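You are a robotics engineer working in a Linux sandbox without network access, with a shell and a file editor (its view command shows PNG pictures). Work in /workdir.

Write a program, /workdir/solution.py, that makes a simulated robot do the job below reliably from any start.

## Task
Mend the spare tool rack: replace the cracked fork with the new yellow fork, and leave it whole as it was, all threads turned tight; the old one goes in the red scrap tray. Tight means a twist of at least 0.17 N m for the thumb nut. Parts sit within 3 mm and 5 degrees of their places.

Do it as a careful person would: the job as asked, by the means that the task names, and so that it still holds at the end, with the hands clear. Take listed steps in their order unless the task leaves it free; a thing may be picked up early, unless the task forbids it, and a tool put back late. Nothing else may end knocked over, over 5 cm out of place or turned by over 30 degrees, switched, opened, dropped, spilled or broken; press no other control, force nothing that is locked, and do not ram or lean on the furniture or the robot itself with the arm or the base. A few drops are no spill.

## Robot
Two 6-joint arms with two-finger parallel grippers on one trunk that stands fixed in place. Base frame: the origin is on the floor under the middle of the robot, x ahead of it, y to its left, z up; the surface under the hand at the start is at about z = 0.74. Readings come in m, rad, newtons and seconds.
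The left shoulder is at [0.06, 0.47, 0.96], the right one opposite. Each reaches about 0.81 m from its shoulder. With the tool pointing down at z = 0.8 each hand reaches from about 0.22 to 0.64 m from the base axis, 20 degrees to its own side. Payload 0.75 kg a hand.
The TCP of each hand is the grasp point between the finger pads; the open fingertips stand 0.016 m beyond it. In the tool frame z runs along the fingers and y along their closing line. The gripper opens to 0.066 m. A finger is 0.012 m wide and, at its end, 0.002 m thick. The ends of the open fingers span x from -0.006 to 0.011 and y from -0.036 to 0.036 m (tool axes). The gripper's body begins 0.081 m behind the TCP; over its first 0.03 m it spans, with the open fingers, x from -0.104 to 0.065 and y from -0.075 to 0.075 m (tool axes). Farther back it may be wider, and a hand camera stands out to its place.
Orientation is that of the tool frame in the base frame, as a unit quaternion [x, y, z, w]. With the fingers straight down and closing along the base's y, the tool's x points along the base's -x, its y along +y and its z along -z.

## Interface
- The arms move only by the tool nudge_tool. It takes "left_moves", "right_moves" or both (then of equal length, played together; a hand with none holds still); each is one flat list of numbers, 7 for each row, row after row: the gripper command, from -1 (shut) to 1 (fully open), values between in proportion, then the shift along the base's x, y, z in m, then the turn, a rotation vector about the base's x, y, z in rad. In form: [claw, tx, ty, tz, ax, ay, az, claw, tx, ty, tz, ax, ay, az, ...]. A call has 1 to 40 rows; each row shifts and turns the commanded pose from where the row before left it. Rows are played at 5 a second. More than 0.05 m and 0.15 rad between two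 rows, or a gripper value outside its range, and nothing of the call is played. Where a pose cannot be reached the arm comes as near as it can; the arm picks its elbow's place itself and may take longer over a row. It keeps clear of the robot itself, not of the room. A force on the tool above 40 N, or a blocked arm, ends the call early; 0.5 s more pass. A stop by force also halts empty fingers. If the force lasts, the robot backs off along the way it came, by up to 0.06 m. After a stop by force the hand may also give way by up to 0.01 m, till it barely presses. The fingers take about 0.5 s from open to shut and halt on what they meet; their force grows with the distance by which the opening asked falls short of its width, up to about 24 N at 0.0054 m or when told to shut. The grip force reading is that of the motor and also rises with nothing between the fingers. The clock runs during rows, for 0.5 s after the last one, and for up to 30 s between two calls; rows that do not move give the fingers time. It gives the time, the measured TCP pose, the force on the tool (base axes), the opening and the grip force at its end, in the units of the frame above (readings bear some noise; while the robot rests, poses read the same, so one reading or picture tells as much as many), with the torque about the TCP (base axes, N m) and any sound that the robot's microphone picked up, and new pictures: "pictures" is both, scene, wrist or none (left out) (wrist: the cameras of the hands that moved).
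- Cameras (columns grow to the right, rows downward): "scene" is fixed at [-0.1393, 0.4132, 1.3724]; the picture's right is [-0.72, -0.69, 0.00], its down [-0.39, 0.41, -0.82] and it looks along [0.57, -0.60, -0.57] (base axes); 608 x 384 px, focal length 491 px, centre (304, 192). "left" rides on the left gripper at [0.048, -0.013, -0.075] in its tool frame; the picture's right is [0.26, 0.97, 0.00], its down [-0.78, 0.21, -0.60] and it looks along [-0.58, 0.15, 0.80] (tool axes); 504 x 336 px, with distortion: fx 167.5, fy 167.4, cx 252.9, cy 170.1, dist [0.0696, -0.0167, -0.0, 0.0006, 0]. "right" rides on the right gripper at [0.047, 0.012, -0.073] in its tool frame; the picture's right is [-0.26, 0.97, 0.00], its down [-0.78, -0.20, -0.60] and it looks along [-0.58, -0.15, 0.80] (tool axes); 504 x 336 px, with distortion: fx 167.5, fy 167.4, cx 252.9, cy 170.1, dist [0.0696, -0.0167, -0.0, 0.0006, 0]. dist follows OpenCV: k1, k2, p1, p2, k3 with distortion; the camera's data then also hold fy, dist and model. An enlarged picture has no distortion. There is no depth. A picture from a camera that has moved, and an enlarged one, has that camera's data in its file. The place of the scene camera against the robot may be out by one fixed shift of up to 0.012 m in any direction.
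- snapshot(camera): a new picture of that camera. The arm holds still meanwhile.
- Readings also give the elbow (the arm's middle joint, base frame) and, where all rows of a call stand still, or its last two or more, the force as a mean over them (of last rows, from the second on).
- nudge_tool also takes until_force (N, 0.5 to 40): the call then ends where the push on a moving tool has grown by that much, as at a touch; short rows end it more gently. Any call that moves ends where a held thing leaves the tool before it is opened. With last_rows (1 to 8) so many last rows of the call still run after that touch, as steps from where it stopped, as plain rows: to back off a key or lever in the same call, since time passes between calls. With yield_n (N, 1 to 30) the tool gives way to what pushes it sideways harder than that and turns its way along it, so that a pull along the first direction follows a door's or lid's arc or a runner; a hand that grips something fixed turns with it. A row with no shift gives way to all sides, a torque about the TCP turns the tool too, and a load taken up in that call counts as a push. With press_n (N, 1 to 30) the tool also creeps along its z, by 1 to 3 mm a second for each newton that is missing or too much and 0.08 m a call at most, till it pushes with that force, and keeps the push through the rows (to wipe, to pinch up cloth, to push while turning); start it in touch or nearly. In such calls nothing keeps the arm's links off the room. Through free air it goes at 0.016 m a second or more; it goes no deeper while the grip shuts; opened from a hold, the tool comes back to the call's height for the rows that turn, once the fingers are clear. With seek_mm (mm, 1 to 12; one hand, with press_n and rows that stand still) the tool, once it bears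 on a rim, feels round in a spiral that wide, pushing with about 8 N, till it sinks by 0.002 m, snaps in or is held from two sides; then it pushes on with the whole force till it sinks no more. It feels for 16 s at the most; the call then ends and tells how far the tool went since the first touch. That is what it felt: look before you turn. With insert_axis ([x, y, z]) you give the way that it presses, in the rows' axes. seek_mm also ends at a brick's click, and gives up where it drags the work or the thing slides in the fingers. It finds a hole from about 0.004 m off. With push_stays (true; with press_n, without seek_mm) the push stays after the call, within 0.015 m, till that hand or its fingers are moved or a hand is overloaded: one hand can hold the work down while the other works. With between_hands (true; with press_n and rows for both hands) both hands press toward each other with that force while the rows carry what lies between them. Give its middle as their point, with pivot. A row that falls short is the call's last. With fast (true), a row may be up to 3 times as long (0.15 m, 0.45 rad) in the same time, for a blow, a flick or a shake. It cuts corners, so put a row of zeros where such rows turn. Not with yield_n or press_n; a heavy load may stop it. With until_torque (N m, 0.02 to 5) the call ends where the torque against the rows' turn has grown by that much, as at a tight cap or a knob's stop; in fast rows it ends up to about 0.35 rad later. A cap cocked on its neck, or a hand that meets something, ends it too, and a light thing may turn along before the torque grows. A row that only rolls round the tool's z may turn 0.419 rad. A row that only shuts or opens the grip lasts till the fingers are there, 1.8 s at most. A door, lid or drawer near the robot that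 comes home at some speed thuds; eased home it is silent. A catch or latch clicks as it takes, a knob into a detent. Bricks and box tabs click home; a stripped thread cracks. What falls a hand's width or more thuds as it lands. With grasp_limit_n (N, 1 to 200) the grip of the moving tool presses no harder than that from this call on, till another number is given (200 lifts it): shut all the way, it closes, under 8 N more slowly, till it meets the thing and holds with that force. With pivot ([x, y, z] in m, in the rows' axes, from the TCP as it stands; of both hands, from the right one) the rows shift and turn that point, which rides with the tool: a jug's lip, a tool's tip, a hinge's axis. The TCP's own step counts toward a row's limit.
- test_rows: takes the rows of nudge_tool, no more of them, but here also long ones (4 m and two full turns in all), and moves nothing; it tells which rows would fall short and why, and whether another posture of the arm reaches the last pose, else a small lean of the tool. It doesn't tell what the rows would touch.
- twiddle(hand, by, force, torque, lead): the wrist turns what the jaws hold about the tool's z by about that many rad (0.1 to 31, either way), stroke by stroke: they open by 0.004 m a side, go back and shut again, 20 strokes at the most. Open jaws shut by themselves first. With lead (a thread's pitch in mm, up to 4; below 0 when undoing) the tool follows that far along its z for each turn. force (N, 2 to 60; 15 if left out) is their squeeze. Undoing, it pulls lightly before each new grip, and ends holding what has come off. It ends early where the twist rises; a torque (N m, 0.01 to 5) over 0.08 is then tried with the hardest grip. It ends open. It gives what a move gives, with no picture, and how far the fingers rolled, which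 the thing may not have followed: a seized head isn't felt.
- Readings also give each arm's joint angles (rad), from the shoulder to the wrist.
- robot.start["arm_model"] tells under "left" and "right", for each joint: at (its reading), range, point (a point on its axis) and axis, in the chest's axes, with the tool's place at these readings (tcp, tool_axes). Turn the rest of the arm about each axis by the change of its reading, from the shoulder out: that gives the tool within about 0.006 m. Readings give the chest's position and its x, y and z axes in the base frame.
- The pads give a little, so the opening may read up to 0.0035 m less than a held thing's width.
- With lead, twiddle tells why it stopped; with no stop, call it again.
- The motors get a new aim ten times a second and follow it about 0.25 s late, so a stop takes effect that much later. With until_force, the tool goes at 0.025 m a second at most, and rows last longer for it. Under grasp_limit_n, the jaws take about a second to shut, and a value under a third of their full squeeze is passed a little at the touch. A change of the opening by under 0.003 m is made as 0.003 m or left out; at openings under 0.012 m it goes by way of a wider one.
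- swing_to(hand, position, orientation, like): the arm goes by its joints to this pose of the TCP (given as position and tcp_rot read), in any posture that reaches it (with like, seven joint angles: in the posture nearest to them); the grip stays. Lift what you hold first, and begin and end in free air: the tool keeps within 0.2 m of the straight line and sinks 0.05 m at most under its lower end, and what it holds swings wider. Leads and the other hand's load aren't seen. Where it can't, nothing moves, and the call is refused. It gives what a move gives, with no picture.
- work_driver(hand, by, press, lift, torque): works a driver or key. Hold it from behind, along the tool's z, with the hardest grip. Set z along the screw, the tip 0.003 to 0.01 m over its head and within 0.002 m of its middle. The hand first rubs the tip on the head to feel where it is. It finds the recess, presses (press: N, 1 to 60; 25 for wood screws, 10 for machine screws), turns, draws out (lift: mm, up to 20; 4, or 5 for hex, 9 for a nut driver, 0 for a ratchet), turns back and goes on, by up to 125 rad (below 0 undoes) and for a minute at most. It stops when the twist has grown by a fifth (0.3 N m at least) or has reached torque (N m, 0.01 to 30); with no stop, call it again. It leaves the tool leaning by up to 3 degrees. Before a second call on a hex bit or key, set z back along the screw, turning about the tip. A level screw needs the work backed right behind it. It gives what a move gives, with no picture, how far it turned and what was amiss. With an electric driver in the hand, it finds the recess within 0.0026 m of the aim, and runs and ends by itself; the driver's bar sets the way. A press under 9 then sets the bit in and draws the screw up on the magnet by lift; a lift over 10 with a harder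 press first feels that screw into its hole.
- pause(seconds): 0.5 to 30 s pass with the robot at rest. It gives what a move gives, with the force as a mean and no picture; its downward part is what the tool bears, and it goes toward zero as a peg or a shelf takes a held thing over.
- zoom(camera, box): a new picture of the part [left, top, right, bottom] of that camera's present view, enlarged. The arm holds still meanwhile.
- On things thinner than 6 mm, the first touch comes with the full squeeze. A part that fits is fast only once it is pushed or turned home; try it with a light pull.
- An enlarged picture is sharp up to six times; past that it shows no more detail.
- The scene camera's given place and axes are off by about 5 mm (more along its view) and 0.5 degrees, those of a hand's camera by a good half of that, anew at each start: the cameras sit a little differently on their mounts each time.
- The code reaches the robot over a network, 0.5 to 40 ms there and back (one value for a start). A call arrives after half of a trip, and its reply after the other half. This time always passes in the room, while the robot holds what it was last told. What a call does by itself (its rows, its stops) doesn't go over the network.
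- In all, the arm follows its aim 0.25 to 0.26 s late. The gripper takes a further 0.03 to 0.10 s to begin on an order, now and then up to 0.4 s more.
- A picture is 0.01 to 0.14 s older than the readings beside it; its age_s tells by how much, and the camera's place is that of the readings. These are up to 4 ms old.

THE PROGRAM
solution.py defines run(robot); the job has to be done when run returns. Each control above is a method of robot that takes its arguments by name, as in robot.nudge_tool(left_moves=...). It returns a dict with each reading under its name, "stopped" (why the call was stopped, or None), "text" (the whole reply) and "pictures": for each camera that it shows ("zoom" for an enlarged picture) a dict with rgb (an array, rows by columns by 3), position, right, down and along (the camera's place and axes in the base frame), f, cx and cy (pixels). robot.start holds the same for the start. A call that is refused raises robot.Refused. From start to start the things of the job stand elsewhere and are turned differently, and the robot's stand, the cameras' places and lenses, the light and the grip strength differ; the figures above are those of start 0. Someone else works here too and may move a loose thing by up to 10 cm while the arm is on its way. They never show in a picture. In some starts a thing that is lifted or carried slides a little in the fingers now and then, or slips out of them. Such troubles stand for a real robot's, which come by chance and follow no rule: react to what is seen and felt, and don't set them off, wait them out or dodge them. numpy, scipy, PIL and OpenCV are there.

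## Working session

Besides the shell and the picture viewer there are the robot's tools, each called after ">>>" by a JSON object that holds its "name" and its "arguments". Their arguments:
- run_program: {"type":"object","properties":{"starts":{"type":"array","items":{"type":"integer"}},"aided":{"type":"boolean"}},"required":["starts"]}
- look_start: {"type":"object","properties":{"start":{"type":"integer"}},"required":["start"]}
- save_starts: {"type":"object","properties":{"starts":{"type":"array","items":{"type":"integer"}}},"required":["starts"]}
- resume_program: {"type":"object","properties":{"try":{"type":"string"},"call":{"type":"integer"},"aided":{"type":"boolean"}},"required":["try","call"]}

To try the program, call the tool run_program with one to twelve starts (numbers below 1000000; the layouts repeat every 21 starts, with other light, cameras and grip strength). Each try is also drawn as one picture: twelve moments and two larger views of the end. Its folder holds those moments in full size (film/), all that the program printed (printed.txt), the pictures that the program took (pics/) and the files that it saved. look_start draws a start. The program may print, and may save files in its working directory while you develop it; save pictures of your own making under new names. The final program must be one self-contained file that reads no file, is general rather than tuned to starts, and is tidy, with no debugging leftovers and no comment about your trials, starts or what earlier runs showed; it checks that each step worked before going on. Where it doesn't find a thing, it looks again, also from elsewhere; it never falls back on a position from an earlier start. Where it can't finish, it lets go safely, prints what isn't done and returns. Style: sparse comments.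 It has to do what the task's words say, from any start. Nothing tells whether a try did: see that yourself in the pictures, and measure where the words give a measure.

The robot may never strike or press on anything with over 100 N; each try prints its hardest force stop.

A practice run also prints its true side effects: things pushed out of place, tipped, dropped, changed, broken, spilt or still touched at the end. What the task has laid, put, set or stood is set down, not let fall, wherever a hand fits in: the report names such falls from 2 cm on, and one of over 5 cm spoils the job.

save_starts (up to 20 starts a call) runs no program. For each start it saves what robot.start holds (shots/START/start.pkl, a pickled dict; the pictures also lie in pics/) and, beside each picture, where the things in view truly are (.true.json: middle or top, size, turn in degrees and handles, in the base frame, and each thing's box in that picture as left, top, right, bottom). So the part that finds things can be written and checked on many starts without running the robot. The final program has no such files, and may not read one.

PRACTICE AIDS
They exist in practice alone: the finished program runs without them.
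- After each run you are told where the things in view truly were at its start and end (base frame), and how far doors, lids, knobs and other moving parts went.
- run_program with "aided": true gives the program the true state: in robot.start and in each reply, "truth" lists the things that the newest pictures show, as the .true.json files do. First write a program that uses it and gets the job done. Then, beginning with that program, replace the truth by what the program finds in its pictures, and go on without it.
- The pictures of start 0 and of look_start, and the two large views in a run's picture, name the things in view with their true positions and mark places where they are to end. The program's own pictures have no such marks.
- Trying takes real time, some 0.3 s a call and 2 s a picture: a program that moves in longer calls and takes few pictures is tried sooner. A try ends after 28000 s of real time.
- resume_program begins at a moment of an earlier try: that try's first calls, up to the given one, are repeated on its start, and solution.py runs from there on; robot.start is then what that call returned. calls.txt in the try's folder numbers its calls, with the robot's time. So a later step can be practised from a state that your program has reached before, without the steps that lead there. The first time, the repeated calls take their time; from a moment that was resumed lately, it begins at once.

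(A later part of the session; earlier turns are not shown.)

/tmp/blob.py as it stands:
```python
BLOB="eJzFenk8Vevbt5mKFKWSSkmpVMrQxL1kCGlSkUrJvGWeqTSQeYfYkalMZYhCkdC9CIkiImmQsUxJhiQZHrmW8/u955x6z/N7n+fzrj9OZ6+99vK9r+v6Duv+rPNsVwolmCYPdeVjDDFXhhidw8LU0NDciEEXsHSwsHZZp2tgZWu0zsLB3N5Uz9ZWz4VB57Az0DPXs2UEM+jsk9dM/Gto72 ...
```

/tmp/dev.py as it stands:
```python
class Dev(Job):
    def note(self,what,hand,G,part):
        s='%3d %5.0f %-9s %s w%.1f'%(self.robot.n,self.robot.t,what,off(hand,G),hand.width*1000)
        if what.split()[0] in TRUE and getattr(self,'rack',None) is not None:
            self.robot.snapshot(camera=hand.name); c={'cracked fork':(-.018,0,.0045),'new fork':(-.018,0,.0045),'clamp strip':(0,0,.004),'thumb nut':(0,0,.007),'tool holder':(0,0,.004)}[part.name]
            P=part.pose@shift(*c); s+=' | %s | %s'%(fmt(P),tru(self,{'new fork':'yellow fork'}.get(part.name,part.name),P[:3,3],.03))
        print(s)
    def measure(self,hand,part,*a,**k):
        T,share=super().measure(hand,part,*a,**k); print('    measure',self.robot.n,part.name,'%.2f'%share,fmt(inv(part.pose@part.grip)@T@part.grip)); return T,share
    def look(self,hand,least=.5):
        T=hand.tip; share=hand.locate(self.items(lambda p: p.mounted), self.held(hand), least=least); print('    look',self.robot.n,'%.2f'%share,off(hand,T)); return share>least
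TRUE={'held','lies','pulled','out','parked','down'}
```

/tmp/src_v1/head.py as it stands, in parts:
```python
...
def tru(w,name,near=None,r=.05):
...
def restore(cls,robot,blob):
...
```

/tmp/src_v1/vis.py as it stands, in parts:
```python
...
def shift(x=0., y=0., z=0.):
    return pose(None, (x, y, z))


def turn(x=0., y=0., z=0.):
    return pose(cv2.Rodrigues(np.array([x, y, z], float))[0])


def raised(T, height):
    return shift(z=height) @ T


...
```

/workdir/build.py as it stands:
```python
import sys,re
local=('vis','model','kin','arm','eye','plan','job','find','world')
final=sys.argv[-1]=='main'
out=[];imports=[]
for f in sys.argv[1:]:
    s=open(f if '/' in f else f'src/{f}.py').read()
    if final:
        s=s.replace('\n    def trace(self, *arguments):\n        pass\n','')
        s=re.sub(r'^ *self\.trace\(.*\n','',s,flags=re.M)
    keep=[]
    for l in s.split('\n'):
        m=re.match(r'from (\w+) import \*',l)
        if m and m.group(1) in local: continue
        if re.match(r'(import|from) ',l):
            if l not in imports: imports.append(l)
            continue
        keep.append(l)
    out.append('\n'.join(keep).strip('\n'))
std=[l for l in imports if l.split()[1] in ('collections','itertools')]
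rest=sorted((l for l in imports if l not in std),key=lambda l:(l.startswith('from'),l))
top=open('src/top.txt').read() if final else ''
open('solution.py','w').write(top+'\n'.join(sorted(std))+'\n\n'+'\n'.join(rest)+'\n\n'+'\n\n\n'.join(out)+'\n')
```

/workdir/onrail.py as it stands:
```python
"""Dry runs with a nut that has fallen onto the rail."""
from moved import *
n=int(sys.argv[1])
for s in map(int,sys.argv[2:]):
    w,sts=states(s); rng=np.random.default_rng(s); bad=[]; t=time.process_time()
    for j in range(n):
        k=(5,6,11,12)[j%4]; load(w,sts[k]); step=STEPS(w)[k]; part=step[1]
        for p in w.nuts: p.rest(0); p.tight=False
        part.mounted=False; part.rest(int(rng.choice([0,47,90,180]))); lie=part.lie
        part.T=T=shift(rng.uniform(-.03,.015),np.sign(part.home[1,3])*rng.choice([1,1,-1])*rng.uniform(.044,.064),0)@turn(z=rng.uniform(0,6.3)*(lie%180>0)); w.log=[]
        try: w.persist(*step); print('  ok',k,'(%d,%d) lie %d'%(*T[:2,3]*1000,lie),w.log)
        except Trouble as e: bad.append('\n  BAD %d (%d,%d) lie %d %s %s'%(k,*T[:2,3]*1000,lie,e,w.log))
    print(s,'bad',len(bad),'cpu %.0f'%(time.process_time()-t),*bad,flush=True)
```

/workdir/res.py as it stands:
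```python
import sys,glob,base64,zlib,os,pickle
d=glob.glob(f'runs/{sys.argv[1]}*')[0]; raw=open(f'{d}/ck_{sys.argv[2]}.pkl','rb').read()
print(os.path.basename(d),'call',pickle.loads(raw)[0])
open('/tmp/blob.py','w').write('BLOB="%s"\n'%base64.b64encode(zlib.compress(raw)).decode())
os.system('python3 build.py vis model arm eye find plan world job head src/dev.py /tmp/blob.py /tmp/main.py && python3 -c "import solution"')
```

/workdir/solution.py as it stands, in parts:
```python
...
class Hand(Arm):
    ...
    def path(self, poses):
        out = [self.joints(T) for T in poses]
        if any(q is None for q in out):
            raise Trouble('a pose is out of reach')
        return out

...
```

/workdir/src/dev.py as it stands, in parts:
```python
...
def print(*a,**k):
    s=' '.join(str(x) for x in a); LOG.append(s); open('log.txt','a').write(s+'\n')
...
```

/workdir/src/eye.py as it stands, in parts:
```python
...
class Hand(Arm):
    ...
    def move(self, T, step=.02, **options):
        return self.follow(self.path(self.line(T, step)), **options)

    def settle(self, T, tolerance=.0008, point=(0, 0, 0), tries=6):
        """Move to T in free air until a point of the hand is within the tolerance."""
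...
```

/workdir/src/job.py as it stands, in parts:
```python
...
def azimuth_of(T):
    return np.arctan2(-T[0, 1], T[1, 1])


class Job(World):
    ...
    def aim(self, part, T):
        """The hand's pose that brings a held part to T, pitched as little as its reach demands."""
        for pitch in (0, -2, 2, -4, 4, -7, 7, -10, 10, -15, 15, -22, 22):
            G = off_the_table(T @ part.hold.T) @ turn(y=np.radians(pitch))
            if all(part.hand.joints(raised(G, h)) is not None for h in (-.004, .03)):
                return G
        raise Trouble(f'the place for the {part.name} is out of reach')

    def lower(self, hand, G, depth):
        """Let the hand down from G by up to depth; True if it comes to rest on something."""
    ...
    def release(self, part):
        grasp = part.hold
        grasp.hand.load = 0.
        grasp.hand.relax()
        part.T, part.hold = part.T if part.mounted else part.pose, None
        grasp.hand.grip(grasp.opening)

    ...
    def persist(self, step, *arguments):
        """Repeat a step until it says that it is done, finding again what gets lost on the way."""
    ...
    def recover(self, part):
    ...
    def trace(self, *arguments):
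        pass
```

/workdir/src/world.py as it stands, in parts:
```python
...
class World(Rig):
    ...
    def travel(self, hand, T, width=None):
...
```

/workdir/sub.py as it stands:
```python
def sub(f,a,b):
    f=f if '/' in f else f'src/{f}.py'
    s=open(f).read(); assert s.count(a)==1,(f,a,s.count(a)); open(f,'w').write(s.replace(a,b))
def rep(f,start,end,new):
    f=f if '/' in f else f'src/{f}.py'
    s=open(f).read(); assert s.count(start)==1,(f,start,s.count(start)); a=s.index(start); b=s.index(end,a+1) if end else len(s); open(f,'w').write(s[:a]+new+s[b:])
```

```bash
cd /workdir && cat /tmp/c1.txt | tail -5; ls runs/057_start105/ck_* ; cat > /tmp/main.py <<'EOF'
def main(robot):
    w=restore(Dev,robot,BLOB)
    nut,(x,y),pitch=w.nuts[1],(-.01,-.054),40; h=w.worker
    T=shift(x,y,0)@turn(z=-azimuth_of(nut.hold.T))
    G=w.aim(nut,T)
    G=raised(G,.004)@turn(y=-np.radians(pitch))
    w.travel(h,raised(G,.04)); h.settle(raised(G,.015)); w.lower(h,raised(G,.015),.015); w.release(nut); h.move(raised(h.tip,.04))
    nut.T=raised(nut.home,.02); w.trace('true',h,h.tip,nut); print(tru(w,'thumb nut',np.array([x,y]),.03))
    w.recover(nut); w.persist(w.dismount,nut); w.persist(w.start_nut,nut)
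    print('DONE',w.robot.n,w.robot.t)
EOF
python3 res.py 057_start105 second
```

```text
057_start105  ['[-9. 55.  7.] yaw 157 tilt 0'] 2 -> lie 0 yaw -1 [-10.  56.] {0: 1.08, 47: 0.72, 90: 0.82, 180: 0.9} cpu 29
057_start105  ['[ -9. -54.   9.] yaw 163 tilt 47'] 3 -> lie 47 yaw 176 [-11. -53.] {0: 0.82, 47: 1.08, 90: 0.79, 180: 0.78} cpu 43
057_start105  ['[ -9. -54.   9.] yaw 163 tilt 47'] 3 -> lie 47 yaw -180 [-10. -54.] {0: 0.85, 47: 1.09, 90: 0.8, 180: 0.81} cpu 41
057_start105  ['[ -9. -54.   9.] yaw 163 tilt 47'] 3 -> lie 47 yaw 176 [-11. -54.] {0: 0.83, 47: 1.08, 90: 0.8, 180: 0.79} cpu 41
045_start122  ['[-91.  65. -95.] yaw 103 tilt 90'] 1 -> lie 90 yaw 102 [-91.  66.] {0: 0.46, 47: 0.62, 90: 1.01, 180: 0.49} cpu 8
runs/057_start105/ck_119_hold_aside_.pkl
runs/057_start105/ck_123_off_stud_.pkl
runs/057_start105/ck_258_dismount_thumb.pkl
runs/057_start105/ck_299_off_stud_.pkl
runs/057_start105/ck_448_dismount_thumb.pkl
runs/057_start105/ck_68_pull_holder_.pkl
runs/057_start105/ck_84_offer_holder_.pkl
runs/057_start105/ck_87_hand_over_left.pkl
runs/057_start105/ck_second.pkl
057_start105 call 389
```

>>> {"name": "resume_program", "arguments": {"try": "057_start105", "call": 389, "aided": true}}

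```text
start 105: the program ran to its end; ended at 1359 s after 240 calls; force stops 0; side effects: spare holder is still touched; picture: runs/058_start105/film.png
truly, at the start (base frame, m): yellow fork middle [0.447, 0.111, 0.849], turned 90.0 degrees; clamp strip middle [0.465, 0.111, 0.858], turned -90.0 degrees; spare tool holder middle [0.408, 0.111, 0.849], turned -90.0 degrees; yellow fork middle [0.34, 0.101, 0.744], turned 54.0 degrees; clamp strip middle [0.465, 0.003, 0.858], turned -90.0 degrees; spare tool holder middle [0.408, 0.003, 0.849], turned -90.0 degrees; yellow fork middle [0.447, -0.106, 0.849], turned 90.0 degrees; clamp strip middle [0.465, -0.106, 0.858], turned -90.0 degrees; spare tool holder middle [0.408, -0.106, 0.849], turned -90.0 degrees; thumb nut middle [0.465, 0.134, 0.869], turned -90.0 degrees; thumb nut middle [0.465, 0.09, 0.869], turned -90.0 degrees; thumb nut middle [0.465, 0.025, 0.869], turned -90.0 degrees; thumb nut middle [0.465, -0.019, 0.869], turned -90.0 degrees; thumb nut middle [0.465, -0.083, 0.869], turned -90.0 degrees; thumb nut middle [0.465, -0.127, 0.869], turned -90.0 degrees; cracked fork middle [0.447, 0.003, 0.849], turned 90.0 degrees
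truly, at the end (base frame, m): yellow fork middle [0.447, 0.112, 0.849], turned 90.0 degrees; clamp strip middle [0.465, 0.112, 0.858], turned -90.0 degrees; spare tool holder middle [0.408, 0.112, 0.849], turned -90.0 degrees; yellow fork middle [0.34, 0.101, 0.744], turned 54.0 degrees; clamp strip middle [0.465, 0.004, 0.858], turned -89.0 degrees; spare tool holder middle [0.295, 0.284, 0.871], turned -97.0 degrees; yellow fork middle [0.447, -0.106, 0.849], turned 90.0 degrees; clamp strip middle [0.465, -0.106, 0.858], turned -90.0 degrees; spare tool holder middle [0.408, -0.106, 0.849], turned -90.0 degrees; thumb nut middle [0.465, 0.134, 0.869], turned -90.0 degrees; thumb nut middle [0.465, 0.09, 0.869], turned -90.0 degrees; thumb nut middle [0.301, -0.074, 0.747], turned 168.0 degrees; thumb nut middle [0.465, -0.019, 0.875], turned 131.0 degrees; thumb nut middle [0.465, -0.083, 0.869], turned -90.0 degrees; thumb nut middle [0.465, -0.127, 0.869], turned -90.0 degrees; cracked fork middle [0.447, 0.003, 0.849], turned 90.0 degrees
DONE 629 1358.6 | cpu 97
```

```bash
cd /workdir && cut -c1-200 runs/058_start105/log.txt | grep -v "^    look\|spot" | head -70
```

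```text
408   947 true      [0. 0. 0.] [0. 0. 0.] w33.5 | [  0. -22.  44.] [0. 0. 0.] | []
['[ -8. -54.   9.] yaw 163 tilt 47']
    measure 417 thumb nut 0.00 [ 0.  0. -0.] [0. 0. 0.]
    measure 419 thumb nut 0.06 [-0.  0. -0.] [-0.  0. -0.]
    measure 421 thumb nut 0.00 [ 0.  0. -0.] [0. 0. 0.]
    measure 434 thumb nut 0.61 [1.4 0.6 0.6] [ 0.  0. -0.]
    measure 440 thumb nut 0.65 [0.4 1.5 0. ] [0.  0.  0.1]
    measure 447 thumb nut 0.89 [ 0.4 -0.1  0. ] [-0. -0.  0.]
449  1028 true lie 47 [0. 0. 0.] [0. 0. 0.] w65.5 | [ -9.7 -52.8   7. ] [  0.    0.  176.2] | ['[ -8. -54.   9.] yaw 163 tilt 47']
=== dismount_thumb call 450 t 1028
    measure 454 thumb nut 1.00 [ 0.1  1.3 -1.7] [ 0.  -0.  -0.5]
    measure 458 thumb nut 0.94 [-0.4  0.1  0.1] [ 0. -0. -0.]
    measure 468 thumb nut 0.98 [-0.2  0.2  0.1] [0. 0. 0.]
471  1075 down      [0.7 0.5 1.2] [-0.  -0.1 -0.4] w33.3 | [ -9.4 -54.4   5.5] [  0.    0.  175.7] | ['[ -8. -54.   9.] yaw 163 tilt 47']
477  1081 lift      [ 0.4 -0.3 11. ] [-0.2 -0.1 -0. ] w19.5
    measure 479 thumb nut 0.67 [-0.1  0.   0.2] [ 0. -0. -0.]
479  1082 held      [ 0.3 -0.1 11.9] [-0.1 -0.1  0. ] w19.5 | [ -9.1 -55.   17.6] [ -0.1   0.2 175.7] | ['[ -8. -55.  22.] yaw 144 tilt 45']
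    measure 485 thumb nut 0.70 [-0.1  0.   0. ] [ 0.  0. -0.]
492  1116 set       [ 3.4  4.8 -0.3] [ 1.2 -0.6 -0. ] w19.5
    measure 497 thumb nut 0.66 [ 0.4 -0.4 -0.2] [ 0.  0. -0.]
497  1121 lies      [ 0.7  1.2 30.2] [-0.  -0.4  0.1] w34.5 | [-181.5 -135.2  -97.8] [  0.   0. -80.] | ['[-182. -134.  -96.] yaw -111 tilt 47']
=== start_nut_thumb call 498 t 1121
    measure 503 thumb nut 1.00 [ 0.3 -0.7 -0.1] [ 0.  0. -0.]
    measure 507 thumb nut 0.96 [-0.  -0.1 -0. ] [ 0. -0.  0.]
    measure 512 thumb nut 1.00 [-0.  -0.1 -0.1] [-0.  0.  0.]
520  1148 down      [-0.   1.3  1.1] [ 0.  -0.1  0.3] w34.5 | [-182.3 -135.5  -98. ] [  0.   0. -80.] | ['[-182. -134.  -96.] yaw -111 tilt 47']
525  1154 lift      [-0.2  0.2 11.6] [-0.1  0.2 -0.3] w19.5
    measure 527 thumb nut 0.98 [-1.4  0.2 -0.1] [ 0.   0.5 -0. ]
527  1155 held      [-0.4  0.1 11.7] [-0.1  0.2 -0.3] w19.5 | [-183.4 -134.1  -86.5] [  0.2   0.5 -80.3] | ['[-184. -134.  -84.] yaw -94 tilt 48']
    measure 533 thumb nut 1.00 [0. 0. 0.] [0. 0. 0.]
539  1177 set       [ 1.7  2.8 -1.1] [ 0.7 -0.5  0.1] w19.5
    measure 544 thumb nut 1.00 [ 0.1 -0.1  0. ] [ 0. -0.  0.]
544  1182 lies      [-0.7 -0.2 30.7] [ 0.1  0.1 -0.2] w33.5 | [-163.3 -157.   -98. ] [ 0.   0.  79.9] | ['[-163. -157.  -98.] yaw 58 tilt 0']
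    measure 550 thumb nut 1.00 [ 0.4 -0.7  0.3] [-0. -0. -0.]
    measure 557 thumb nut 1.00 [ 0.8 -0.6  0.3] [-0. -0. -0.]
    measure 566 thumb nut 1.00 [ 0.2  0.6 -0.2] [0. 0. 0.]
568  1262 true lie 0 [0. 0. 0.] [0. 0. 0.] w66.0 | [-164.2 -156.9  -98. ] [ 0.   0.  -1.3] | ['[-163. -157.  -98.] yaw 58 tilt 0']
    measure 573 thumb nut 1.00 [1.3 0.3 0.2] [ 0. -0. -0.]
    measure 578 thumb nut 1.00 [ 0.2  0.1 -0.1] [ 0.  0. -0.]
    measure 582 thumb nut 1.00 [ 0.3  0.  -0.1] [ 0.  0. -0.]
593  1304 down      [ 0.2  0.4 -0.3] [ 0.3  0.1 -0.1] w34.0 | [-162.4 -156.4  -97.9] [ 0.   0.  -1.3] | ['[-163. -157.  -98.] yaw 58 tilt 0']
596  1306 lift      [-0.5  0.2 11.8] [0.  0.  0.2] w20.0
    measure 598 thumb nut 0.99 [-0.  -0.  -0.2] [-0.1  0.1  0. ]
598  1307 held      [-0.   0.  12.1] [-0.  -0.1  0. ] w20.0 | [-162.5 -156.4  -86. ] [-0.1 -0.1 -1.3] | ['[-163. -157.  -86.] yaw 59 tilt 0']
    measure 610 thumb nut 1.00 [0. 0. 0.] [-0.  0.  0.]
619  1346 over      [ 0.2 -0.7 -1.4] [-0.1  0.  -0.1] w20.0 | [  0.2 -22.7  37.6] [-0.   0.1 33. ] | ['[  0. -23.  38.] yaw 94 tilt 0']
624  1352 probe     [  0.5   0.3 -10.2] [ 0.4 -0.3 -0.2] w19.5 | [  0.5 -21.7  28.8] [ 0.3 -0.4 32.9] | ['[  0. -22.  30.] yaw 101 tilt 0']
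626  1355 turned    [ 0.4 -0.1  0.4] [ 0.1 -0.   0.1] w19.5
DONE 629 1358.6
```

```bash
cd /workdir && python3 build.py vis model arm eye find plan world job main && python3 lint.py && wc solution.py && awk 'length>130' solution.py | head && cp solution.py final_v2.py && rm -rf /tmp/src_v2 && cp -r src /tmp/src_v2 && export OMP_NUM_THREADS=1 && (timeout 500 python3 src/sim.py 0 7 9 > /tmp/s1.txt 2>&1 &) ; timeout 500 python3 src/sim.py 13 16 18 | tail -8 | cut -c1-200; tail -5 /tmp/s1.txt | cut -c1-200
```

```text
unused def run
undefined set()
  2098  12836 100861 solution.py
            turns = [a + b for b in (0, 15, -15) for a in (0, 180) + (90, 270) * (part.lie == 90)] if part.lie % 180 else part.turns
13 right ok cpu 20 worst 16.1 mount new fork l:new (-127,-60) meet(-199,0) L0.53 q4 0.9 aside(-170,279) L0.34 (-165,-140) (-165,19) r:clamp (-205,-200) r:cracked (-59,-283) r:new r:clamp r:thumb r:thu
16 left ok cpu 43 worst 4.8 stage new fork l:new (-178,-76) meet(-199,-240) L0.56 q4 0.9 aside(-200,-339) L0.55 (-185,-140) (-165,-180) l:clamp (-205,-200) l:cracked (-59,-283) l:new l:clamp l:thumb l
18 right ok cpu 23 worst 8.8 stage new fork r:new (-178,-116) meet(-199,0) L0.53 q4 0.9 aside(-170,279) L0.34 (-165,-180) (-145,19) r:clamp (-185,79) r:cracked (-59,-283) r:new r:clamp r:thumb r:thumb
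0 right ok cpu 25 worst 15.5 tighten thumb nut l:new (-127,-20) meet(-170,0) L0.52 q4 0.9 aside(-170,279) L0.30 (-165,-140) (-205,-100) r:clamp (-205,-200) r:cracked (-59,-283) r:new r:clamp r:thumb r
7 right ok cpu 26 worst 6.1 mount new fork l:new (-193,24) meet(-199,0) L0.53 q4 0.9 aside(-170,279) L0.34 (-165,-100) (-165,-160) r:clamp (-145,79) r:cracked (-59,-283) r:new r:clamp r:thumb r:thumb 
9 right ok cpu 18 worst 16.7 mount new fork l:new (-129,-92) meet(-199,0) L0.53 q4 0.9 aside(-170,279) L0.34 (-165,0) (-165,-160) r:clamp (-185,59) r:cracked (-59,-283) r:new r:clamp r:thumb r:thumb m
```

```bash
cd /workdir && python3 - <<'EOF'
import sys; sys.path.insert(0,'.')
from sub import *
sub('job',"""            turns = [a + b for b in (0, 15, -15) for a in (0, 180) + (90, 270) * (part.lie == 90)] if part.lie % 180 else part.turns
""","""            across = (90, 270) if part.lie == 90 else ()
            turns = [a + b for b in (0, 15, -15) for a in (0, 180, *across)] if part.lie % 180 else part.turns
""")
EOF
python3 build.py vis model arm eye find plan world job main && python3 lint.py && cp solution.py final_v2.py && rm -rf /tmp/src_v2 && cp -r src /tmp/src_v2 && export OMP_NUM_THREADS=1 && timeout 300 python3 onrail.py 4 0 | cut -c1-200; head -30 solution.py
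```

```text
unused def run
undefined set()
  ok 5 (-17,44) lie 180 ['r:thumb', '(-146,-158)']
  ok 6 (11,56) lie 0 ['r:thumb', '(-205,-180)']
  ok 11 (12,60) lie 90 ['r:thumb', '(-145,-141)', 'r:thumb', '(-125,-60)', 'r:thumb']
  ok 12 (-28,58) lie 47 ['r:thumb', '(-185,-59)', 'r:thumb', '(-145,-80)', 'r:thumb']
0 bad 0 cpu 58
"""Replaces the cracked fork of the tool rack.

One hand holds the tool holder aside while the other undoes the thumb nuts, swaps the forks and clamps the new one.
Both hands learn where they truly are by fitting a model of the rack to their cameras' pictures.
"""
from collections import namedtuple
from itertools import cycle, islice, product

import cv2
import numpy as np
from scipy.ndimage import map_coordinates
from scipy.spatial import ConvexHull
from scipy.spatial.transform import Rotation as Rot

MM = 0.001
UNKNOWN, YELLOW, ORANGE, BRASS, DARK, WHITE, STEEL, TABLE, FINGER, RED, BORE = range(11)
# Look of each material: yellowness, log brightness, redness, and how far that brightness can be trusted.
LOOKS = np.array([[.2, 0, 0, 0], [1.05, .5, 0, .7], [.95, .2, 0, .6], [1., -.1, 0, .5], [.05, -.9, 0, 1], [0, .5, 0, .8],
                  [.2, -.1, 0, .4], [.35, 0, 0, .8], [.05, -1.4, 0, 1], [.55, 0, .6, .5], [.05, -1.6, 0, 1]])


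def pose(R=None, p=(0, 0, 0)):
    T = np.eye(4)
    T[:3, 3] = p
    if R is not None:
        T[:3, :3] = R
    return T


def shift(x=0., y=0., z=0.):
```

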